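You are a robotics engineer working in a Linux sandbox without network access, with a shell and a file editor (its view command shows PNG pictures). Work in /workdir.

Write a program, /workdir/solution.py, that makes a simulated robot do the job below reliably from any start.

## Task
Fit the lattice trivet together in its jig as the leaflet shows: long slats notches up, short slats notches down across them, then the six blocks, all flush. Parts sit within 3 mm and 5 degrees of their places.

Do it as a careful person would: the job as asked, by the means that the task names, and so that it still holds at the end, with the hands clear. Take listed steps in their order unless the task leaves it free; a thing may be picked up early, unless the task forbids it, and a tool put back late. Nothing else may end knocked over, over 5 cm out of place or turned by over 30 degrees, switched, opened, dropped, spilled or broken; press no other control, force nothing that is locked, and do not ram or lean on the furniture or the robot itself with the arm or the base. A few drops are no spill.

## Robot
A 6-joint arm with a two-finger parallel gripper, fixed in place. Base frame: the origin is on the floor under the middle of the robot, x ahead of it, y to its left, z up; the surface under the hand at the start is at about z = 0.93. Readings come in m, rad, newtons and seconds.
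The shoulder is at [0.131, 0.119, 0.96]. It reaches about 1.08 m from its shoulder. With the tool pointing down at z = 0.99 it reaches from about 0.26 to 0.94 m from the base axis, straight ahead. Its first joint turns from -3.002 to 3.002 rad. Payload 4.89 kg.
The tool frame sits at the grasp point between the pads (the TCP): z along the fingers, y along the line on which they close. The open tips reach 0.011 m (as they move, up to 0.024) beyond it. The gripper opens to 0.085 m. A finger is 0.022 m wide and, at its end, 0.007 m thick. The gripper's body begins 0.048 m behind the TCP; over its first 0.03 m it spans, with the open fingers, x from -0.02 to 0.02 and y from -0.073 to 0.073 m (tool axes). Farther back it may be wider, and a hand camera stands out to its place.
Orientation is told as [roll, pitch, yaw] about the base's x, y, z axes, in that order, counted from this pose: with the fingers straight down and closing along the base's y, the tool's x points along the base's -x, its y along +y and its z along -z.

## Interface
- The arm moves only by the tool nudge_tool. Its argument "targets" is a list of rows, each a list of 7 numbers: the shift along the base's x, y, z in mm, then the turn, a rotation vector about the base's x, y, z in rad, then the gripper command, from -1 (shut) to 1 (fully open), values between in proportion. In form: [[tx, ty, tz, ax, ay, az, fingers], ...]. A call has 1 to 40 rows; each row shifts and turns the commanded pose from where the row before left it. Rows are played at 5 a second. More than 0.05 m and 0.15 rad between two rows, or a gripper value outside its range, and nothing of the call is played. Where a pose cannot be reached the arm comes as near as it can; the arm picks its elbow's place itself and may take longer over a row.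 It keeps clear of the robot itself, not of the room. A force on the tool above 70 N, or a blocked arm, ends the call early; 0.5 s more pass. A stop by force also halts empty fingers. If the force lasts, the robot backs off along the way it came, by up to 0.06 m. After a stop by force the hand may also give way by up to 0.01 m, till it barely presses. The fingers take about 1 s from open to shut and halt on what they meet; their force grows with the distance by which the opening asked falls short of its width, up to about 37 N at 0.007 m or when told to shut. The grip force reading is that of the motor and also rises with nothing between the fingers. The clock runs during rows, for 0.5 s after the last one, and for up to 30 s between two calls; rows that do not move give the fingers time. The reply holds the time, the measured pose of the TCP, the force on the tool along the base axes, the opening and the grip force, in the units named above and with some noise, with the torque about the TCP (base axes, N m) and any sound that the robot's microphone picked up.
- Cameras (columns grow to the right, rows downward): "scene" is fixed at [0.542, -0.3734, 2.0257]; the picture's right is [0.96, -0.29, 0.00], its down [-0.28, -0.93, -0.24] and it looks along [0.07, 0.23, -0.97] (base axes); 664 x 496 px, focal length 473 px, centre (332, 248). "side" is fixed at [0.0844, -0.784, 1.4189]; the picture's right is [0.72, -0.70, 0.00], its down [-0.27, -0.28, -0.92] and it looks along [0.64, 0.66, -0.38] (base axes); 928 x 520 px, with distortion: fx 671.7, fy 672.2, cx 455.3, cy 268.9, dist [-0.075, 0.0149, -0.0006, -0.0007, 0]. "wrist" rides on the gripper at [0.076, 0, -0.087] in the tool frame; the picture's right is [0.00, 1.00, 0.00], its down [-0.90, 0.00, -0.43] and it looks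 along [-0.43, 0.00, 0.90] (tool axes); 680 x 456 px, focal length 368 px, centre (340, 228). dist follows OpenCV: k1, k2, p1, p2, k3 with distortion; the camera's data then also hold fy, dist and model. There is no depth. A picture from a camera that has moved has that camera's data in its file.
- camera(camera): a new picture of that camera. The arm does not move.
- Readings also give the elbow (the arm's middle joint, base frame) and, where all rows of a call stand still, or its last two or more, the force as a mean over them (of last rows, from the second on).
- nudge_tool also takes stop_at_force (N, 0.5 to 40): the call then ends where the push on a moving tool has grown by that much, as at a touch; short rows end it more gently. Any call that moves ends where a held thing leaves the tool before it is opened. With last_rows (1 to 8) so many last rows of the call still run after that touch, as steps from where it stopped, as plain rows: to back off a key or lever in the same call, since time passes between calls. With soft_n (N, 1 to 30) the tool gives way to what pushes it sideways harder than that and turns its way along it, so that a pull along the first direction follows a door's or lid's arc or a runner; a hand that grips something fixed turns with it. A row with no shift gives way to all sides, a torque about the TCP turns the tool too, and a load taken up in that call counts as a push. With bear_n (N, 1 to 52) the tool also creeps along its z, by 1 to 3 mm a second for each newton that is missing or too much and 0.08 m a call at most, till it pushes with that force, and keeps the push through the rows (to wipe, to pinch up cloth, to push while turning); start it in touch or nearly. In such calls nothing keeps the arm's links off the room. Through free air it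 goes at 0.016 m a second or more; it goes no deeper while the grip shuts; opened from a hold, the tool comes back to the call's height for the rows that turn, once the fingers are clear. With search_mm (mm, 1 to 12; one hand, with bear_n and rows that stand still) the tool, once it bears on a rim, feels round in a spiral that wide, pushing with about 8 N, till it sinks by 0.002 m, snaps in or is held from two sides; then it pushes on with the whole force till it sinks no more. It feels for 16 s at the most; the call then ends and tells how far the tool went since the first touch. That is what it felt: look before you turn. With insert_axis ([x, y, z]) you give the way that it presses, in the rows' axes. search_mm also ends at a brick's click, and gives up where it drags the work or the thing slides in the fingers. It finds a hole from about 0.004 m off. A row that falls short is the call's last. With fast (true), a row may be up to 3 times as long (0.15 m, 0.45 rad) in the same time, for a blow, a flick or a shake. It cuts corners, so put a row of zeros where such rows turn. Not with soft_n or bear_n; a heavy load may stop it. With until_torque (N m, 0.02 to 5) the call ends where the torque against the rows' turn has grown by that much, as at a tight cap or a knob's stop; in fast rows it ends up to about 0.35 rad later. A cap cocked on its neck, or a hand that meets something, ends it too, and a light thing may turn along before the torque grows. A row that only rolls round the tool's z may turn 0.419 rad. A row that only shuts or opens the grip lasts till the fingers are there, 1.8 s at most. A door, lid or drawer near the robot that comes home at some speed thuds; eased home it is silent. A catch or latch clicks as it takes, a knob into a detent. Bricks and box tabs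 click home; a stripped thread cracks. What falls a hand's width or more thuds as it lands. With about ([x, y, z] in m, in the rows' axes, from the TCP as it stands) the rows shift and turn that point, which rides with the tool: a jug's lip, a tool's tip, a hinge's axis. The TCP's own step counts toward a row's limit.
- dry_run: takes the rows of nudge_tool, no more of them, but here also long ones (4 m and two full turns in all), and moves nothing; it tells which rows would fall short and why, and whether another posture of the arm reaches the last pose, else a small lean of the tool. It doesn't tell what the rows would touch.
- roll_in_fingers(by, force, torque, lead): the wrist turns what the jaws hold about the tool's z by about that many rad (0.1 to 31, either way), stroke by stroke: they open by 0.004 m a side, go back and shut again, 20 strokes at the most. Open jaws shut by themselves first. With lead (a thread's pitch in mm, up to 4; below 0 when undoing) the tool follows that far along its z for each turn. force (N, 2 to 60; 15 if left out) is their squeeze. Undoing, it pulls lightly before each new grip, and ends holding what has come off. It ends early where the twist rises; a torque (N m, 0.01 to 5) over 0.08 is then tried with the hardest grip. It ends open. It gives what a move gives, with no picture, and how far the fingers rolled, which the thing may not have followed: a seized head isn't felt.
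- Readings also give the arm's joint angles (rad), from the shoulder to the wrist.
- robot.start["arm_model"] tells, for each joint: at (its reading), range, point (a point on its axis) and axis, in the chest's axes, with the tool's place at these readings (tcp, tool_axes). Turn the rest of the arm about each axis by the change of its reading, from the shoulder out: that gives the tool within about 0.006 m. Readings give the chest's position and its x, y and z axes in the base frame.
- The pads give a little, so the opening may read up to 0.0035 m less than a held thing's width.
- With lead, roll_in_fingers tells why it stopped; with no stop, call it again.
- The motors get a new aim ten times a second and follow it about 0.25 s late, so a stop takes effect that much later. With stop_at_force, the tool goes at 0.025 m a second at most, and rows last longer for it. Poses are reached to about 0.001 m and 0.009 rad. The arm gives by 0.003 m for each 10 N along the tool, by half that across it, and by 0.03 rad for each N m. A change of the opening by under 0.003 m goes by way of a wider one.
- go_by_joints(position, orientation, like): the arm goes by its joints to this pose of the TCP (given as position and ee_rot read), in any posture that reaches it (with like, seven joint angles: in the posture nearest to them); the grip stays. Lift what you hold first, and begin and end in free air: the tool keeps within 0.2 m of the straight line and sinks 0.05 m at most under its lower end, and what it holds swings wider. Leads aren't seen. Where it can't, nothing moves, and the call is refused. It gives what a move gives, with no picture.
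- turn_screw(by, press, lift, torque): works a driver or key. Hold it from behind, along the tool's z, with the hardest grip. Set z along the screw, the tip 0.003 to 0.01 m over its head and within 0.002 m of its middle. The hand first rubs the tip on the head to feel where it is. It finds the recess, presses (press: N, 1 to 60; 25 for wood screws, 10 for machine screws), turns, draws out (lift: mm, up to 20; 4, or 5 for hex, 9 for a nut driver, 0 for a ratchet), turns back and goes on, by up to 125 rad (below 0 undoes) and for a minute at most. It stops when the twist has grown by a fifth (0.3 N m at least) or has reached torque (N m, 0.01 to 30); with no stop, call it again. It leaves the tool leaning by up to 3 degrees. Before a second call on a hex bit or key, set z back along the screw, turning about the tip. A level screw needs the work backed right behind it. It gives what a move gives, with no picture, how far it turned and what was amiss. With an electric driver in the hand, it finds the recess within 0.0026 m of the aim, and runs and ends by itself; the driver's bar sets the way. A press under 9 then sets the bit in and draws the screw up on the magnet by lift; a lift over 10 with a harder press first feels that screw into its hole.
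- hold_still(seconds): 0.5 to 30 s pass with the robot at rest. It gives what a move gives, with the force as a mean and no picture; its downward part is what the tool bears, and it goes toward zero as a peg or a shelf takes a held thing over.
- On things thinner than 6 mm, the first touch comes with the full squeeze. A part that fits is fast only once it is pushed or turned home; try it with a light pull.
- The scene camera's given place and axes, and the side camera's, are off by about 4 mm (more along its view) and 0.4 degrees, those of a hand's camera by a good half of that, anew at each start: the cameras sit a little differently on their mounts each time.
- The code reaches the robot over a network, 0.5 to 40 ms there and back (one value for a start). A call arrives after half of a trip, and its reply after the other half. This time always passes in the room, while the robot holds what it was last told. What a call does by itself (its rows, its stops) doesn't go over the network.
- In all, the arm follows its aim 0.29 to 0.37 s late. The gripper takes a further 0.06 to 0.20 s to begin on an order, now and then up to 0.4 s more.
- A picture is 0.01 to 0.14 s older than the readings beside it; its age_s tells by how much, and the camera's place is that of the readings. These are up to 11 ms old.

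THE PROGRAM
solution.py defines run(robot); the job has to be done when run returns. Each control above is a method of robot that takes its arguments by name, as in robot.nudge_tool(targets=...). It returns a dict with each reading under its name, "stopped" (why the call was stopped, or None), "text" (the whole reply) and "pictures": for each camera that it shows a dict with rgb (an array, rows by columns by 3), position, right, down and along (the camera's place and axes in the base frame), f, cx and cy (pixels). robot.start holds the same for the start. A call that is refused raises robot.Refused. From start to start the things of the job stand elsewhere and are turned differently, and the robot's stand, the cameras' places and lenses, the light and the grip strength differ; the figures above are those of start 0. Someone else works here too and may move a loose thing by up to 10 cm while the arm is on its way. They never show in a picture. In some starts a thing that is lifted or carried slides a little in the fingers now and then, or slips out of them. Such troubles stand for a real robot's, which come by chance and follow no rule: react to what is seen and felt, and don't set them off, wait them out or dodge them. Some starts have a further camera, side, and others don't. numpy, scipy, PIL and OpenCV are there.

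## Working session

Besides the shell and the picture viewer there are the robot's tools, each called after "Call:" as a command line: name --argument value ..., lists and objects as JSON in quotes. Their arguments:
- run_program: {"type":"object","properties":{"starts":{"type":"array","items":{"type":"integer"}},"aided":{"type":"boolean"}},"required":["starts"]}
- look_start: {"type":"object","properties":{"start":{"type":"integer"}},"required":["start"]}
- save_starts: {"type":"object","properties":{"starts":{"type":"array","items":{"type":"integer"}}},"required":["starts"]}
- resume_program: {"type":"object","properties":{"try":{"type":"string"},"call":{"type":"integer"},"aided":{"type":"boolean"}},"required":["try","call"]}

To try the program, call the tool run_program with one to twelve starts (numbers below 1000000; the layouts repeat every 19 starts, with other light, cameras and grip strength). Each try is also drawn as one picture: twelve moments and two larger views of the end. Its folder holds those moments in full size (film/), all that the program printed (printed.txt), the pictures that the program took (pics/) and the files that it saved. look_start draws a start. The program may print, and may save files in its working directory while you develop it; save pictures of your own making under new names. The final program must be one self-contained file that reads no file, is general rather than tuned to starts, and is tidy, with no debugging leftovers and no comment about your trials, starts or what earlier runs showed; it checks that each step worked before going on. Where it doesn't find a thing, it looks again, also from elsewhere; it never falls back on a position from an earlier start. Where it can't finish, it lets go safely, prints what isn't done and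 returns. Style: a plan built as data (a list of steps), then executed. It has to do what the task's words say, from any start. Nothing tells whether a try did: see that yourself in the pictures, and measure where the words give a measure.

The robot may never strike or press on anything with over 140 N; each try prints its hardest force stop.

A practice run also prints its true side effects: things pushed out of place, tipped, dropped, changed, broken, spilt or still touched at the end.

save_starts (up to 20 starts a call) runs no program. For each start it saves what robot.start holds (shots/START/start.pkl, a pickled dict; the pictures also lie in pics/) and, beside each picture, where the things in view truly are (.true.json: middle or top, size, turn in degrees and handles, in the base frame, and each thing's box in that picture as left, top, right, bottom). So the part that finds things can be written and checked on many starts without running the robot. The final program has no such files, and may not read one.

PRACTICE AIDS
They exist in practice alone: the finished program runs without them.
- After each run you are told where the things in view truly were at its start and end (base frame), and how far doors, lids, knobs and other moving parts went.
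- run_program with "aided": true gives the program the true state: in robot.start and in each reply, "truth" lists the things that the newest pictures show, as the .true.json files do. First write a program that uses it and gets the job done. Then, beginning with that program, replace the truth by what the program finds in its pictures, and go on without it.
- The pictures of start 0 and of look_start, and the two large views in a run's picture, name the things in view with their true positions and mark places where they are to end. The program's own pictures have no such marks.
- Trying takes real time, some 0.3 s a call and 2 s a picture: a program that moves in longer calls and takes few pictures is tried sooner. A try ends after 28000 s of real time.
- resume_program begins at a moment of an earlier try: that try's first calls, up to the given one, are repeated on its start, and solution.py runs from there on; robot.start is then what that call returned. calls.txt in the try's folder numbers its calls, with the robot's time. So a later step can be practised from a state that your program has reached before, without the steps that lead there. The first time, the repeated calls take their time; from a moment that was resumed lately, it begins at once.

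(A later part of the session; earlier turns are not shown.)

```bash
cd /workdir; python3 -c "
import pickle,numpy as np
L=pickle.load(open('runs/005_start7/log.pkl','rb'))
last=None
out={}
for tag,p,rpy,r in L:
    e=(np.array(r['position'])-p)*1000
    out.setdefault(tag,[]).append((e,r))
for tag,v in out.items():
    print(tag,'clock',v[0][1]['clock'],v[-1][1]['clock'])
    for k in range(3): print('   ','xyz'[k],' '.join('%4.1f'%e[k] for e,r in v))
    if tag in('yaw','roll'): print([r['ee_rot'] for e,r in v])
    if tag in('y',): print([r['joint angles'][0] for e,r in v])
"
```

```text
in clock 3.6 3.6
    x  1.6
    y -0.7
    z -2.3
up clock 4.5 17.5
    x  1.7  1.5  1.7 -0.7 -0.9 -0.7  0.2  0.1
    y  0.5  0.6  0.5  0.8 -0.1 -0.4  0.6  0.2
    z -1.5 -1.7 -1.1 -0.1  1.7  0.3 -0.4  0.3
down clock 5.4 18.4
    x  1.5  1.3  0.5  0.0 -1.1  0.0 -0.4 -0.1
    y  0.5 -0.5  0.5  0.5 -0.2 -0.6  0.4 -0.5
    z -2.0 -0.6 -0.9  0.9  1.0 -0.1  0.0 -0.5
up3 clock 19.3 32.3
    x  0.9 -0.1  0.0 -0.1  0.1 -0.1 -0.1 -0.1
    y -0.5 -0.4 -0.3 -0.3  0.8  0.7 -0.5 -0.5
    z -0.2  0.0 -0.2 -0.2 -0.1  0.4  0.2  0.0
down3 clock 20.2 33.2
    x -0.2 -0.3  0.0 -0.2 -0.1 -0.4 -0.2 -0.1
    y -0.4 -0.3 -0.5 -0.4  0.6 -0.4 -0.4  0.8
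    z -0.2 -0.4 -0.4 -0.3  0.0  0.1  0.0 -0.2
y clock 34.1 56.4
    x  0.0  0.0  0.0  0.0  0.0  0.9  0.8  1.1  1.0  1.1 -0.1 -0.1 -0.1  1.2  1.1  0.1  0.1  0.1  0.1  0.2  0.1  0.2  0.4  0.3  0.3
    y  0.8  0.6  0.4  0.2  0.0 -0.6 -0.8 -0.1 -0.3 -0.5 -0.3 -0.5  0.3 -0.1 -0.3 -0.4 -0.6 -0.8 -1.0 -0.2 -0.5 -0.7  0.3  0.0 -0.2
    z -0.1 -0.1 -0.1 -0.1 -0.1 -0.2 -0.2 -0.1 -0.2 -0.1 -0.2 -0.2  0.1 -0.3 -0.2  0.0  0.0  0.0  0.0 -0.1 -0.1 -0.1  0.1  0.1  0.1
[-0.194, -0.194, -0.194, -0.194, -0.194, -0.194, -0.194, -0.192, -0.194, -0.194, -0.194, -0.194, -0.192, -0.192, -0.192, -0.192, -0.192, -0.192, -0.192, -0.19, -0.19, -0.19, -0.188, -0.188, -0.188]
x clock 57.3 79.6
    x  0.3  0.1 -0.1  0.7  0.5  0.3  0.0 -0.3  0.5  0.3  0.1  1.1  1.9  1.8  0.4  1.2  1.0  0.8  0.6  1.3  1.1  1.0  0.8  0.6  0.4
    y -0.2 -0.2 -0.2 -0.3 -0.3 -0.3  0.1 -0.4 -0.2 -0.2 -0.2 -0.4 -0.5 -0.5 -0.4 -0.6 -0.6 -0.6 -0.6 -0.6 -0.6 -0.6 -0.3 -0.4 -0.4
    z  0.1  0.1  0.1 -0.1 -0.1 -0.1  0.1  0.0 -0.1  0.0  0.0 -0.1 -0.1 -0.1  0.3  0.1  0.2  0.2  0.2 -0.2 -0.2 -0.9  0.0  0.0  0.0
z clock 80.5 93.5
    x  0.4  0.4  0.3 -0.2  0.9  0.7  0.6  0.8  0.8  0.9  0.7  0.8  0.6  0.8  0.7
    y -0.4 -0.4  0.5 -0.1 -0.1 -0.1 -0.1 -0.2 -0.1  0.0 -0.3 -0.3  0.0  0.0 -1.2
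    z  0.0 -0.0  0.8  0.3  0.5 -0.6  0.4  0.3 -0.1 -0.0 -0.1 -0.3 -0.3 -0.2  0.5
yaw clock 94.4 104.6
    x  0.5  0.5  0.5  0.5  0.5  0.5  0.5  0.5 -0.5  0.5  0.5  0.5
    y -0.7 -0.6 -0.6 -0.6 -0.5 -0.5 -0.5 -0.5 -0.4 -0.6 -0.6 -0.6
    z -0.7 -0.8 -0.8 -0.8  0.2  0.1  0.1  0.1  0.3  0.1  0.0  0.1
[[0.0, -0.002, 0.0], [0.0, 0.0, 0.0], [0.0, 0.0, 0.0], [0.0, 0.0, 0.0], [0.0, 0.0, 0.009], [0.0, 0.0, 0.009], [0.0, 0.0, 0.009], [0.0, 0.0, 0.009], [0.0, 0.0, 0.009], [0.0, 0.0, 0.018], [0.0, 0.0, 0.018], [0.0, 0.0, 0.018]]
roll clock 105.5 115.7
    x  0.5  0.5  0.5  0.5  0.4  0.4  0.4  0.4  0.4  0.4  0.4  0.4
    y -0.6 -0.6 -0.6 -0.6 -1.0 -0.9 -0.9  0.1  0.0  0.0 -0.2 -0.1
    z  0.1  0.1  0.0  0.1 -1.0 -1.0 -1.0 -0.1 -0.2 -0.2 -0.1 -0.2
[[0.0, 0.0, 0.0], [0.0, 0.0, 0.0], [0.0, 0.0, 0.0], [0.0, 0.0, 0.0], [0.009, -0.001, 0.0], [0.009, -0.001, 0.0], [0.009, -0.001, 0.0], [0.009, -0.001, 0.0], [0.009, -0.001, 0.0], [0.009, -0.001, 0.0], [0.017, -0.001, 0.0], [0.017, -0.001, 0.0]]
upF clock 117.2 132.5
    x  0.4  0.5  0.3  0.7  2.1  1.7
    y -0.7  0.5 -0.6 -0.9 -0.0 -0.7
    z  0.1 -0.2 -0.2 -1.4 -0.8 -1.2
downF clock 118.8 134.1
    x  0.5  0.5  0.8  1.7  0.9  0.7
    y -0.5  0.3 -0.7 -0.5 -0.0 -0.5
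    z -0.4 -0.4 -1.2 -0.8 -0.9 -0.8
upS clock 136.8 164.1
    x  0.1  0.4  1.0  0.5  1.1  0.5
    y -0.3 -0.2  0.3 -0.3 -0.5 -0.2
    z  0.5  0.3  0.1 -0.1  0.1  0.2
downS clock 139.5 166.8
    x  0.9  0.3 -0.1  0.4  0.0  0.1
    y -0.3 -0.3 -0.2 -0.4  0.8  0.9
    z -0.5  0.0 -0.2  0.0  0.2  0.2
```

```bash
cd /workdir; python3 -c "
import pickle,numpy as np,cv2
from scipy.spatial.transform import Rotation as Rot
R0=np.diag([-1.,1,-1])
tiles=[]
for s in range(19):
    d=pickle.load(open(f'shots/{s}/start.pkl','rb'))
    w=d['pictures']['wrist']
    am=d['arm_model']
    R=np.array(am['tool_axes']).T
    C=np.array([w['right'],w['down'],w['along']]).T
    print(s,np.round((w['position']-d['position'])*1000,1),np.round((np.array(am['tcp'])+d['chest position']-d['position'])*1000,1),d['ee_rot'],np.round(w['right'],4),np.round(w['along'],4),w['f'],w['cx'],w['cy'], 'dist' in w)
    t=w['rgb'][280:340,160:220]; u=w['rgb'][280:340,455:515]
    tiles.append(cv2.resize(np.hstack([t,u]),None,fx=2.5,fy=2.5,interpolation=cv2.INTER_CUBIC)[:,:,::-1])
tiles.append(tiles[0]*0)
cv2.imwrite('view/a.png',np.vstack([np.hstack(tiles[i:i+4]) for i in range(0,20,4)]))
"
```

```text
0 [-77.6   0.3  86. ] [-0.3  0.   0.1] [0.0, 0.0, 0.0] [-2.e-04  1.e+00  9.e-04] [ 4.307e-01  8.000e-04 -9.024e-01] 368.2 340.0 228.0 False
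1 [-77.   -0.3  86.1] [-0.1  0.4  0.1] [0.0, 0.0, 0.0] [-3.e-04  1.e+00 -1.e-03] [ 4.301e-01 -8.000e-04 -9.028e-01] 368.2 340.0 228.0 False
2 [-76.    1.1  86.3] [ 0.  -0.1 -0.1] [0.0, 0.0, 0.0] [-6.0e-04  1.0e+00 -1.1e-03] [ 4.310e-01 -8.000e-04 -9.023e-01] 368.2 340.0 228.0 False
3 [-74.4   0.1  86.3] [ 0.1  0.3 -0.1] [0.0, 0.0, 0.0] [-0.e+00  1.e+00 -6.e-04] [ 4.296e-01 -5.000e-04 -9.030e-01] 368.2 340.0 228.0 False
4 [-74.6  -1.2  85.8] [-0.1  0.1 -0.1] [0.0, 0.0, 0.0] [-1.e-04  1.e+00 -1.e-04] [ 0.4309 -0.     -0.9024] 368.2 340.0 228.0 False
5 [-76.9  -1.4  86.1] [0.  0.1 0.1] [-0.002, -0.002, 0.0] [-3.0e-04  1.0e+00 -1.6e-03] [ 0.4325 -0.0013 -0.9017] 368.2 340.0 228.0 False
6 [-76.5   1.5  85.9] [0.2 0.1 0. ] [0.0, 0.0, 0.0] [1.4e-03 1.0e+00 3.0e-04] [ 4.306e-01 -3.000e-04 -9.025e-01] 368.2 340.0 228.0 False
7 [-74.7  -0.7  86.1] [-0.1  0.1 -0.1] [0.0, 0.0, 0.0] [-6.0e-04  1.0e+00 -1.4e-03] [ 4.324e-01 -9.000e-04 -9.016e-01] 368.2 340.0 228.0 False
8 [-76.3  -1.2  86. ] [-0.2  0.1  0. ] [-0.002, 0.0, 0.0] [-0.0013  1.     -0.0015] [ 4.302e-01 -9.000e-04 -9.027e-01] 368.2 340.0 228.0 False
9 [-76.7   0.7  86.2] [ 0.  -0.1  0. ] [0.0, 0.0, 0.0] [-5.0e-04  1.0e+00 -1.4e-03] [ 0.4318 -0.001  -0.902 ] 368.2 340.0 228.0 False
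10 [-74.8  -0.4  86. ] [-0.2  0.4 -0.1] [0.0, 0.0, 0.0] [-3.e-04  1.e+00 -1.e-03] [ 4.305e-01 -9.000e-04 -9.026e-01] 368.2 340.0 228.0 False
11 [-76.9   0.1  86.5] [-0.1  0.2  0.1] [0.0, 0.0, 0.0] [7.e-04 1.e+00 4.e-04] [ 0.4302  0.     -0.9028] 368.2 340.0 228.0 False
12 [-76.1  -1.3  86. ] [-0.2  0.3  0.1] [0.0, -0.002, 0.0] [ 1.3e-03  1.0e+00 -3.0e-04] [ 4.325e-01 -8.000e-04 -9.016e-01] 368.2 340.0 228.0 False
13 [-75.9   1.9  85.3] [0.  0.  0.1] [0.0, 0.0, 0.0] [-1.1e-03  1.0e+00 -2.0e-04] [ 4.300e-01  3.000e-04 -9.028e-01] 368.2 340.0 228.0 False
14 [-76.7  -0.2  86.1] [ 0.3  0.1 -0.1] [0.0, 0.0, 0.0] [ 1.5e-03  1.0e+00 -6.0e-04] [ 0.4291 -0.0012 -0.9032] 368.2 340.0 228.0 False
15 [-74.5   1.6  85.7] [ 0.2  0.1 -0.3] [0.0, 0.0, 0.0] [1.6e-03 1.0e+00 3.0e-04] [ 4.286e-01 -4.000e-04 -9.035e-01] 368.2 340.0 228.0 False
16 [-76.9   0.8  86. ] [-0.1  0.2  0.1] [0.0, 0.0, 0.0] [-7.e-04  1.e+00  4.e-04] [ 4.291e-01  6.000e-04 -9.033e-01] 368.2 340.0 228.0 False
17 [-75.2   1.1  86.2] [ 0.2  0.2 -0.1] [0.0, 0.0, 0.0] [-4.e-04  1.e+00  5.e-04] [ 4.310e-01  7.000e-04 -9.024e-01] 368.2 340.0 228.0 False
18 [-75.2   0.8  86.5] [-0.3  0.2  0. ] [0.0, 0.0, 0.0] [-8.e-04  1.e+00 -9.e-04] [ 4.302e-01 -4.000e-04 -9.028e-01] 368.2 340.0 228.0 False
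```

View /workdir/view/a.png

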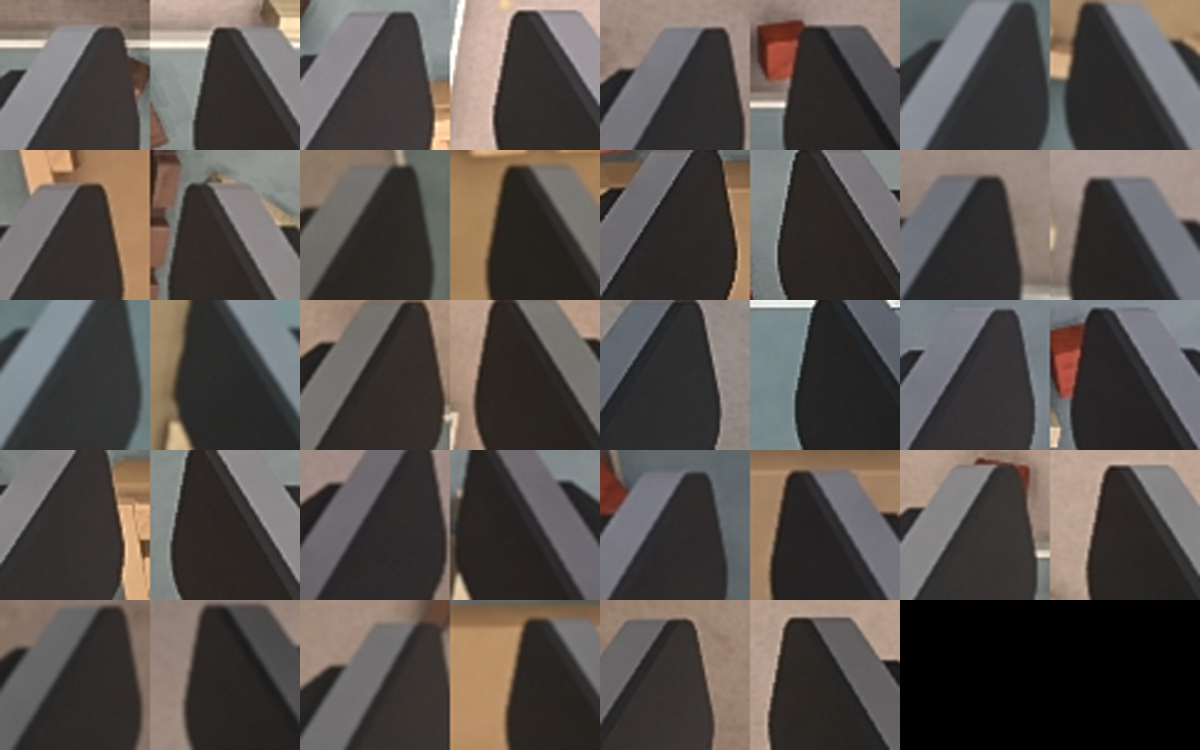

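```bash
cd /workdir; python3 -c "
import numpy as np,json,glob,re
from scipy.spatial.transform import Rotation as Rot
R0=np.diag([-1.,1,-1])
txt=open('runs/003_start4/printed.txt').read()
P=[json.loads(x) for x in re.findall(r'^position: (.*)$',txt,re.M)]
E=[json.loads(x) for x in re.findall(r'^ee_rot: (.*)$',txt,re.M)]
del P[12],E[12]
fs=sorted(glob.glob('runs/003_start4/pics/*wrist.json'))[1:]
for p,e,f in zip(P,E,fs):
    w=json.load(open(f))
    R=Rot.from_euler('xyz',e).as_matrix()@R0
    C=np.array([w['right'],w['down'],w['along']]).T
    print(p,e,np.round((np.array(w['position'])-p-R@[0.076,0,-0.087])*1000,1),np.round(R.T@C[:,2],4),np.round(R.T@C[:,0],4))
"
```

```text
[0.7462, -0.0533, 1.2009] [0.0, -0.499, 0.002] [ 1.6 -1.6 -1.1] [-4.309e-01  5.000e-04  9.024e-01] [-1.e-04  1.e+00 -6.e-04]
[0.8827, -0.0483, 1.149] [0.0, -0.499, 0.002] [ 1.4 -1.1 -0.9] [-4.311e-01  4.000e-04  9.023e-01] [-2.e-04  1.e+00 -6.e-04]
[0.8709, -0.1591, 1.0708] [0.002, -0.499, -0.007] [ 1.5 -1.1 -1.3] [-4.309e-01 -2.000e-04  9.024e-01] [1.2e-03 1.0e+00 8.0e-04]
[0.8713, 0.0413, 1.0659] [0.0, -0.499, 0.002] [ 1.5 -1.2 -1. ] [-4.312e-01 -3.000e-04  9.024e-01] [-7.e-04  1.e+00  0.e+00]
[0.8685, -0.1601, 1.133] [0.002, -0.499, 0.0] [ 1.5 -1.4 -1. ] [-4.310e-01 -3.000e-04  9.024e-01] [8.e-04 1.e+00 5.e-04]
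[0.728, -0.07, 1.1474] [-0.003, -0.005, 0.002] [ 1.4 -1.1 -1.1] [-0.4307  0.      0.9025] [8.e-04 1.e+00 4.e-04]
[0.771, -0.0702, 1.0811] [0.0, 0.44, -0.006] [ 1.4 -1.4 -1.1] [-4.313e-01 -2.000e-04  9.022e-01] [9.e-04 1.e+00 6.e-04]
[0.7464, 0.0193, 1.0303] [-0.004, 0.0, 0.007] [ 1.6 -1.6 -1.3] [-0.4305  0.0014  0.9025] [ 0.0011  1.     -0.0011]
[0.7319, -0.1509, 1.0318] [0.003, 0.005, -1.571] [ 1.  -1.3 -1. ] [-4.292e-01  7.000e-04  9.032e-01] [ 1.2e-03  1.0e+00 -2.0e-04]
[0.7323, -0.1476, 1.15] [-0.005, 0.0, -0.002] [ 1.6 -1.4 -1. ] [-4.314e-01  1.000e-04  9.021e-01] [ 1.e-04  1.e+00 -1.e-04]
[0.7784, 0.1417, 1.0781] [0.003, 0.0, -0.003] [ 1.5 -1.  -1.3] [-4.315e-01  4.000e-04  9.021e-01] [-1.e-04  1.e+00 -4.e-04]
[0.7399, 0.1374, 1.0309] [0.0, 0.0, 1.571] [ 1.2 -0.9 -1.3] [-4.299e-01 -2.000e-04  9.029e-01] [-7.e-04  1.e+00 -1.e-04]
[0.7393, -0.2984, 1.0312] [0.009, -0.005, -1.573] [ 1.3 -1.7 -1.1] [-4.302e-01  1.000e-04  9.027e-01] [8.e-04 1.e+00 2.e-04]
[0.5496, -0.1245, 1.0288] [-0.005, 0.002, 0.0] [ 1.5 -1.2 -1.2] [-4.317e-01 -4.000e-04  9.020e-01] [2.e-04 1.e+00 5.e-04]
```

```bash
cd /workdir; df -h . | tail -1; mkdir -p dev; cat > dev/geo0.py <<'EOF'
"""first measurement of the jig by rectifying views of start 4"""
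import numpy as np, cv2, json, glob
from scipy.spatial.transform import Rotation as Rot
from scipy.optimize import least_squares
def load(f):
    w=json.load(open(f[:-4]+'.json')); T=np.eye(4); T[:3,:3]=np.array([w['right'],w['down'],w['along']]).T; T[:3,3]=w['position']
    u,s,vt=np.linalg.svd(T[:3,:3]); T[:3,:3]=u@vt
    return cv2.GaussianBlur(cv2.imread(f).astype(np.float32),(0,0),0.6),T
V=[load(f'runs/003_start4/pics/{k}_wrist.png') for k in ['002','014','016','018','021','023','026','028','032','035']]+[load(f'runs/004_start4/pics/{k}_wrist.png') for k in ['038','043','050','064','070']]
def se3(x):
    T=np.eye(4); T[:3,:3]=Rot.from_rotvec(x[3:]).as_matrix(); T[:3,3]=x[:3]; return T
X,Y,Z=np.eye(3)
def box_edges(lo,hi,bev={},skip=()):
    E=[]
    for a in range(3):
        b,c=[k for k in range(3) if k!=a]
        for sb in (-1,1):
            for sc in (-1,1):
                name='-+'[sb>0]+'xyz'[b]+'-+'[sc>0]+'xyz'[c]
                if any(s in name for s in skip): continue
                p=np.array(lo,float); p[b]=(lo,hi)[sb>0][b]; p[c]=(lo,hi)[sc>0][c]; q=p.copy(); q[a]=hi[a]
                E.append((p,q,np.eye(3)[b]*sb,np.eye(3)[c]*sc,bev.get(name,bev.get('all',0))))
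    return E
G=dict(bx=118,by=98,bz=24,bc=1.5,top=32,rin=100.7,rout=114,ry=94,tin=88.5,slot=6.6,tc=1.5,ty=93.5, notch=6.5,nc=1.0,nd=10,L=100,W=6,H=20,Ls=80,sn=6.5,snd=10,z0=941,tout=100.7)
def jig(g):
    B=[((-g['bx'],-g['by'],0),(g['bx'],g['by'],g['bz']))]; E=box_edges(*B[0],{'all':g['bc']})
    for s in (-1,1):
        xs=sorted((s*g['rin'],s*g['rout'])); B.append(((xs[0],-g['ry'],g['bz']),(xs[1],g['ry'],g['top']))); E+=box_edges(*B[-1],skip=('-z',))
        xs=sorted((s*g['tin'],s*g['tout']))
        for k in range(5):
            y0=max(-100+40*k+g['slot'],-g['ty']) if k else -g['ty']; y1=-60+40*k-g['slot'] if k<4 else g['ty']
            B.append(((xs[0],y0,g['bz']),(xs[1],y1,g['top']))); E+=box_edges(*B[-1],{'-y+z':g['tc'],'+y+z':g['tc']},skip=('-+'[s>0]+'x',))
    return B,E
def slat(L,W,H,cs,n,nd,nc,up):
    xs=[-L]+[c+s*n for c in cs for s in(-1,1)]+[L]
    pr=[(-L,0,0),(L,0,0),(L,H,0)]
    for c in cs[::-1]: pr+=[(c+n,H,nc),(c+n,H-nd,0),(c-n,H-nd,0),(c-n,H,nc)]
    pr.append((-L,H,0))
    E=[];N=[]
    for a,b in zip(pr,pr[1:]+pr[:1]):
        d=np.array([b[0]-a[0],0,b[1]-a[1]]); N.append(np.array([d[2],0,-d[0]])/np.linalg.norm(d))
        for s in(-1,1): E.append((np.array([a[0],s*W,a[1]]),np.array([b[0],s*W,b[1]]),N[-1],s*Y,0))
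    for i,a in enumerate(pr): E.append((np.array([a[0],-W,a[1]]),np.array([a[0],W,a[1]]),N[i-1],N[i],a[2]))
    B=[((-L,-W,0),(L,W,H-nd))]+[((xs[i],-W,H-nd),(xs[i+1],W,H)) for i in range(0,len(xs),2)]
    if not up:
        f=np.array([1,1,-1]); E=[(p*f+H*Z,q*f+H*Z,a*f,b*f,c) for p,q,a,b,c in E]; B=[((l[0],l[1],H-h[2]),(h[0],h[1],H-l[2])) for l,h in B]
    return B,E
def objs(g):
    lo=slat(g['L'],g['W'],g['H'],[-80,-40,0,40,80],g['notch'],g['nd'],g['nc'],True)
    sh=slat(g['Ls'],g['W'],g['H'],[-60,-20,20,60],g['sn'],g['snd'],g['nc'],False)
    return [jig(g),lo,lo,lo,sh]
poses0=np.array([[730,-70,-np.pi/2],[740,95,0],[740,140,0],[740,185,0],[750,-275,0]],float)
keys=list(G); counts=None
def world(x):
    global counts
    g=dict(zip(keys,x[6+15:])); P=x[6:21].reshape(5,3); out=[]; OB=[]
    O=objs(g)
    if counts is None: counts=[[max(1,int((np.linalg.norm(e[1]-e[0])-4)/2.5)) for e in E] for B,E in O]
    for (B,E),p,cn in zip(O,P,counts):
        T=se3(np.array([p[0],p[1],g['z0'],0,0,p[2]])); OB.append((T,np.array(B,float)))
        for (a,b,n1,n2,c),n in zip(E,cn):
            l=np.linalg.norm(b-a); t=(b-a)/l; s=2+(l-4)*(np.arange(n)+.5)/n
            R=T[:3,:3]
            out.append(np.hstack([(a+s[:,None]*t)@R.T+T[:3,3],np.tile(np.r_[R@t,R@n1,R@n2,c],(n,1))]))
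    return np.vstack(out),OB
def cam(x,T):
    T=T.copy(); T[:3,3]*=1000; return T@se3(x[:6])
def proj(C,P):
    q=(P-C[:3,3])@C[:3,:3]; return q[:,:2]/q[:,2:]*368.2+[339.5,227.5],q[:,2]
def adj(S,C):
    P,n1,n2,c=S[:,:3],S[:,6:9],S[:,9:12],S[:,12:13]; v=C[:3,3]-P
    f1=((v*n1).sum(1)>0)[:,None]; f2=((v*n2).sum(1)>0)[:,None]; fb=((v*(n1+n2)).sum(1)>0)[:,None]
    off=np.where(f1&f2,(n1+n2)/2,np.where(f1==fb,n1,n2))
    return P-c*off,(f1|f2)[:,0],((f1&f2)&(c>0))[:,0]
def measure(x,rng):
    S,OB=world(x); M=[]
    for im,T in V:
        C=cam(x,T); P,ok,soft=adj(S,C); uv,d=proj(C,P)
        ok&=(d>30)&(uv[:,0]>8)&(uv[:,0]<672)&(uv[:,1]>8)&(uv[:,1]<448)&~((uv[:,1]>285)&(abs(uv[:,0]-336)>118))&~soft
        for To,B in OB:
            p=(S[:,:3]-To[:3,3])@To[:3,:3]; dd=(C[:3,3]-To[:3,3])@To[:3,:3]-p
            t0=(B[:,0]+.05-p[:,None])/dd[:,None]; t1=(B[:,1]-.05-p[:,None])/dd[:,None]
            a=np.minimum(t0,t1).max(2); b=np.maximum(t0,t1).min(2); ok&=~((b>a)&(b>0)).any(1)
        i=np.nonzero(ok)[0]
        if len(i)==0: M.append((i,0,0)); continue
        t=proj(C,P[i]+S[i,3:6])[0]-uv[i]; t/=np.linalg.norm(t,axis=1)[:,None]; n=np.c_[-t[:,1],t[:,0]]
        s=np.arange(-rng-1,rng+1.01,.5); q=(uv[i,None]+s[:,None]*n[:,None]).astype(np.float32)
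        pr=cv2.remap(im,q[...,0],q[...,1],cv2.INTER_LINEAR); gr=np.linalg.norm(pr[:,2:]-pr[:,:-2],axis=2); s=s[1:-1]
        pk=(gr[:,1:-1]>=gr[:,:-2])&(gr[:,1:-1]>gr[:,2:]); k=np.argmax(gr[:,1:-1]*pk*np.exp(-.5*(s[1:-1]/rng*1.2)**2),1)+1; r=np.arange(len(i))
        a,b,c=gr[r,k-1],gr[r,k],gr[r,k+1]; off=s[k]+.25*(a-c)/np.minimum(a-2*b+c,-1e-6); good=pk[r,k-1]&(b>9)
        M.append((i[good],(uv[i]+off[:,None]*n)[good],n[good]))
    return M
def res(x,M):
    S,_=world(x); out=[]
    for (im,T),(i,m,n) in zip(V,M):
        if len(i)==0: continue
        C=cam(x,T); out.append(((proj(C,adj(S[i],C)[0])[0]-m)*n).sum(1))
    return np.concatenate(out)
x0=np.r_[np.zeros(6),poses0.ravel(),[G[k] for k in keys]]; x=x0.copy()
sig=np.r_[[3]*3,[.02]*3,[2,2,.01]*5,[2]*len(keys)]
for it,rng in enumerate([10,10,8,6,5,4,3,3,2,2,2]):
    M=measure(x,rng); r=res(x,M); free=np.arange(len(x)) if it>2 else np.arange(6)
    J=np.array([(res(x+np.eye(len(x))[k]*sig[k]*1e-3,M)-r)*1e3 for k in free]).T
    d=np.zeros(len(free))
    for _ in range(6):
        w=1/(1+((r+J@d)/(rng/5))**2); d=-np.linalg.solve(J.T@(J*w[:,None])+np.eye(len(free)),J.T@(w*r)+((x-x0)/sig)[free])
    x[free]+=d*sig[free]; print(rng,len(r),np.median(abs(r)))
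print(np.round(x[:6],4),np.round(x[6:21].reshape(5,3)-poses0,3),{k:round(float(v),2) for k,v in zip(keys,x[21:])})
S,_=world(x); M=measure(x,2); T=[]
for k in (1,10,11,6):
    im=cv2.resize(V[k][0],None,fx=2,fy=2,interpolation=cv2.INTER_CUBIC).clip(0,255).astype(np.uint8); C=cam(x,V[k][1])
    for u in proj(C,adj(S[M[k][0]],C)[0])[0]: cv2.circle(im,tuple(np.round((u*2+.5)*16).astype(int)),12,(0,255,0),-1,cv2.LINE_AA,4)
    T.append(im[:600])
cv2.imwrite('view/a.png',np.vstack(T[:2]+[T[3]]))
EOF
time python3 dev/geo0.py
```

```text
/dev/vda        252G  1.5G   80G   2% /
10 9814 3.8556918501853907
10 10115 1.004429450258647
8 10081 0.9530035257339726
6 9978 0.9043480530381113
5 10087 0.3371715992689102
4 10087 0.3275460600853092
3 10001 0.30467659235000133
3 9997 0.29643003642559124
2 9821 0.2832877933979254
2 9686 0.27124296128748593
2 9680 0.27254206687213123
[ 1.3170e+00 -2.7159e+00  2.2000e-02 -2.8000e-03  6.0000e-04  1.0000e-04] [[ 1.199e+00 -1.231e+00  1.000e-03]
 [ 1.380e+00 -1.255e+00  1.000e-03]
 [ 1.239e+00 -1.303e+00  1.000e-03]
 [ 1.209e+00 -1.330e+00  1.000e-03]
 [ 1.418e+00 -1.248e+00  0.000e+00]] {'bx': 116.5, 'by': 97.71, 'bz': 23.61, 'bc': 0.59, 'top': 31.06, 'rin': 100.85, 'rout': 113.97, 'ry': 89.98, 'tin': 89.73, 'slot': 6.81, 'tc': 0.71, 'ty': 89.7, 'notch': 6.58, 'nc': 0.85, 'nd': 10.23, 'L': 99.81, 'W': 5.93, 'H': 19.49, 'Ls': 79.83, 'sn': 6.56, 'snd': 10.2, 'z0': 940.38, 'tout': 100.7}/workdir/dev/geo0.py:82: RuntimeWarning: divide by zero encountered in divide
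  t0=(B[:,0]+.05-p[:,None])/dd[:,None]; t1=(B[:,1]-.05-p[:,None])/dd[:,None]

real	0m9.741s
user	0m10.156s
sys	0m0.259s
```

View /workdir/view/a.png

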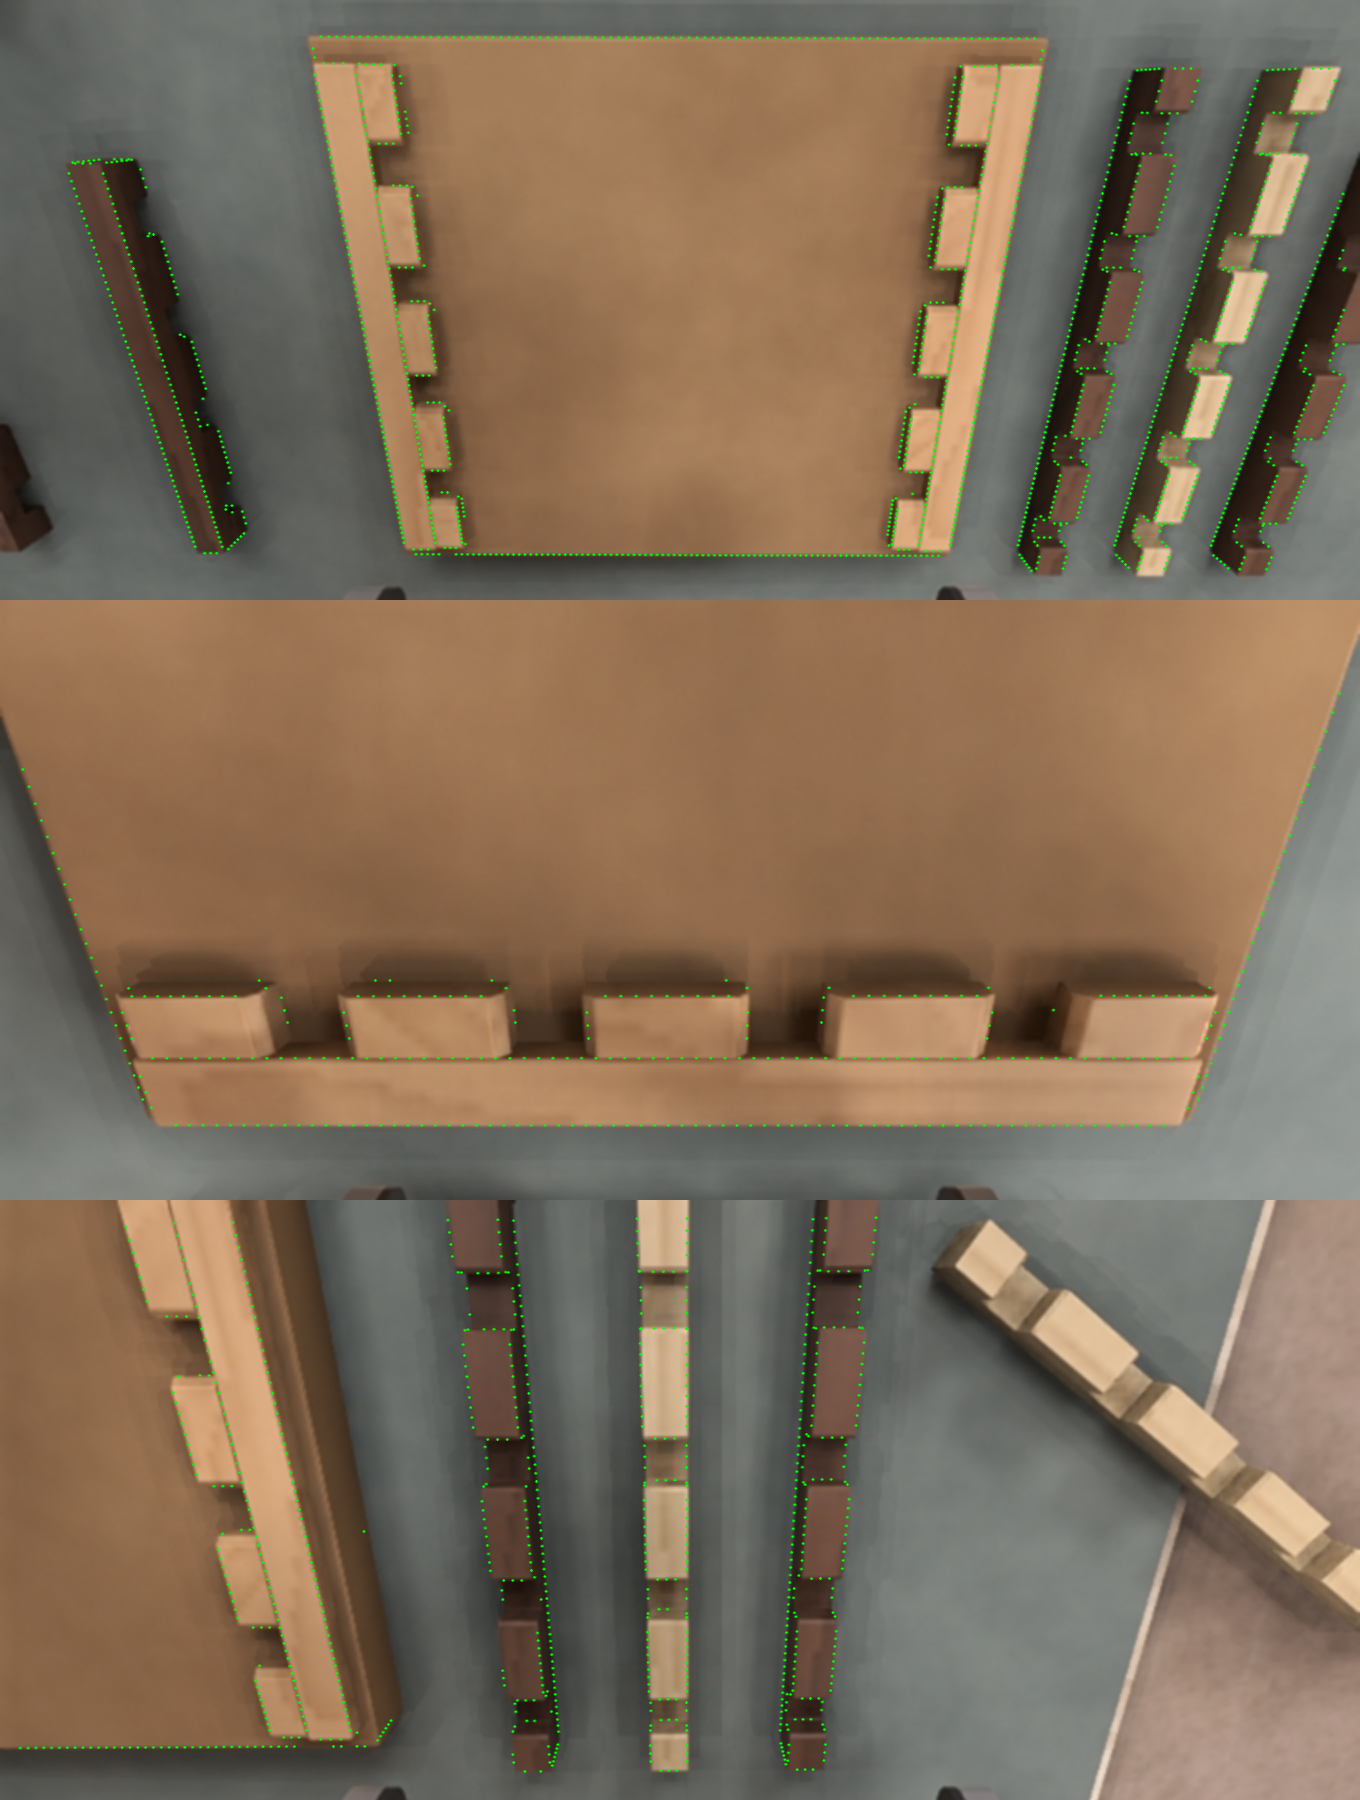

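```bash
cd /workdir; cat > dev/motion0.py <<'EOF'
import numpy as np, json
from scipy.spatial.transform import Rotation
DOWN=np.diag([-1.,1,-1])
def rot(v): return Rotation.from_rotvec(v).as_matrix()
def frame(p,R=np.eye(3)):
    T=np.eye(4); T[:3,:3]=R; T[:3,3]=p; return T
def tool(p,yaw=0,pitch=0,roll=0): return frame(p,rot([0,0,yaw])@rot([0,pitch,0])@rot([roll,0,0])@DOWN)
def read(r): return frame(np.array(r['position'])*1000,Rotation.from_euler('xyz',r['ee_rot']).as_matrix()@DOWN)
def reach(T):
    z=T[:3,2]; W=T[:3,3]-242*z-[60,0,960]; q=np.arctan2(W[1],W[0])-np.arcsin(127/np.hypot(*W[:2])); a=np.array([-np.sin(q),np.cos(q),0]); e=np.cross(z,a); e/=np.linalg.norm(e)
    return np.linalg.norm(W-100*e-127*a)
class Arm:
    def __init__(s,robot):
        s.robot=robot; s.r=robot.start; s.aim=read(s.r); s.g=1.; s.log=[]
    @property
    def pose(s): return read(s.r)
    def go(s,T,step=40,wait=2,**kw):
        d=T[:3,3]-s.aim[:3,3]; w=Rotation.from_matrix(T[:3,:3]@s.aim[:3,:3].T).as_rotvec()
        n=int(max(np.linalg.norm(d)/step,np.linalg.norm(w)/0.14))+1
        rows=[list(d/n)+list(w/n)+[s.g]]*n+[[0]*6+[s.g]]*wait
        s.aim=T.copy()
        for i in range(0,len(rows),40):
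            s.r=s.robot.nudge_tool(targets=[[float(x) for x in r] for r in rows[i:i+40]],**kw)
            if s.r['stopped']: print('stopped',s.r['stopped']); break
        return s.r
    def opening(s,w,n=1):
        s.g=float(np.clip(w/42.5-1,-1,1)); s.r=s.robot.nudge_tool(targets=[[0]*6+[s.g]]*n); return s.r
    def snap(s,tag):
        r=s.robot.camera(camera='wrist')
        s.log.append(dict(tag=tag,pose=s.pose.tolist(),opening=s.r['opening'],truth=r.get('truth')))
        json.dump(s.log,open('log.json','w'))
        return r
EOF
cat > dev/collect.py <<'EOF'
def fit(arm,T):
    T=T.copy()
    while reach(T)>805:
        u=T[:2,3]-[60,0]; T[:2,3]-=5*u/np.linalg.norm(u)
    return T
def run(robot):
    arm=Arm(robot); truth=robot.start['truth']
    if isinstance(truth,dict): truth=truth['things']
    k=1
    for x,pitch,ys,z in ((470,0,(-380,-130,130,380),1200),(620,0,(380,130,-130,-380),1200),(760,-0.25,(-330,-110,110,330),1170)):
        for y in ys:
            arm.go(fit(arm,tool([x,y,z],0,pitch))); arm.snap('survey')
    jig=[t for t in truth if 'jig' in t['name']][0]; c=np.array(jig['centre'])*1000
    def aimed(c,dist,yaw,pitch,v=150):
        T=tool([0,0,0],yaw,pitch); a=np.radians(25.5)+np.arctan((v-228)/368.2)
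        T[:3,3]=c-T[:3,:3]@(np.array([76,0,-87])+dist*np.array([-np.sin(a),0,np.cos(a)])); return fit(arm,T)
    for yaw,pitch in ((1.5,0),(0.7,-0.3),(0,0.15),(0,-0.45),(-0.7,-0.3),(-1.5,0)):
        arm.go(aimed(c,265,yaw,pitch)); arm.snap('calib')
    odd=[t for t in truth if t['tilt']>0]+[truth[3],truth[-1],truth[5]]
    done=[]
    for t in sorted(odd,key=lambda t:t['centre'][1]):
        if t['centre'] in done: continue
        done.append(t['centre']); c=np.array(t['centre'])*1000
        yaw=(np.radians(t['yaw'])+np.pi/2)%np.pi-np.pi/2 if 'slat' in t['name'] else 0
        if np.hypot(*c[:2])>900 and abs(yaw)>1: continue
        pitch=-0.3 if np.hypot(*c[:2])>880 else 0
        arm.go(aimed(c,215,yaw,pitch)); arm.snap('look '+json.dumps(t['centre']))
        T=tool([0,0,0],yaw,pitch); T[:3,3]=c-T[:3,2]*65
        if arm.g==1: arm.opening(45)
        arm.go(fit(arm,T)); arm.snap('near '+json.dumps(t['centre']))
        T=arm.aim.copy(); T[2,3]+=50; arm.go(fit(arm,T),wait=0)
EOF
cat dev/motion0.py dev/collect.py > solution.py
```

```text
(no output)
```

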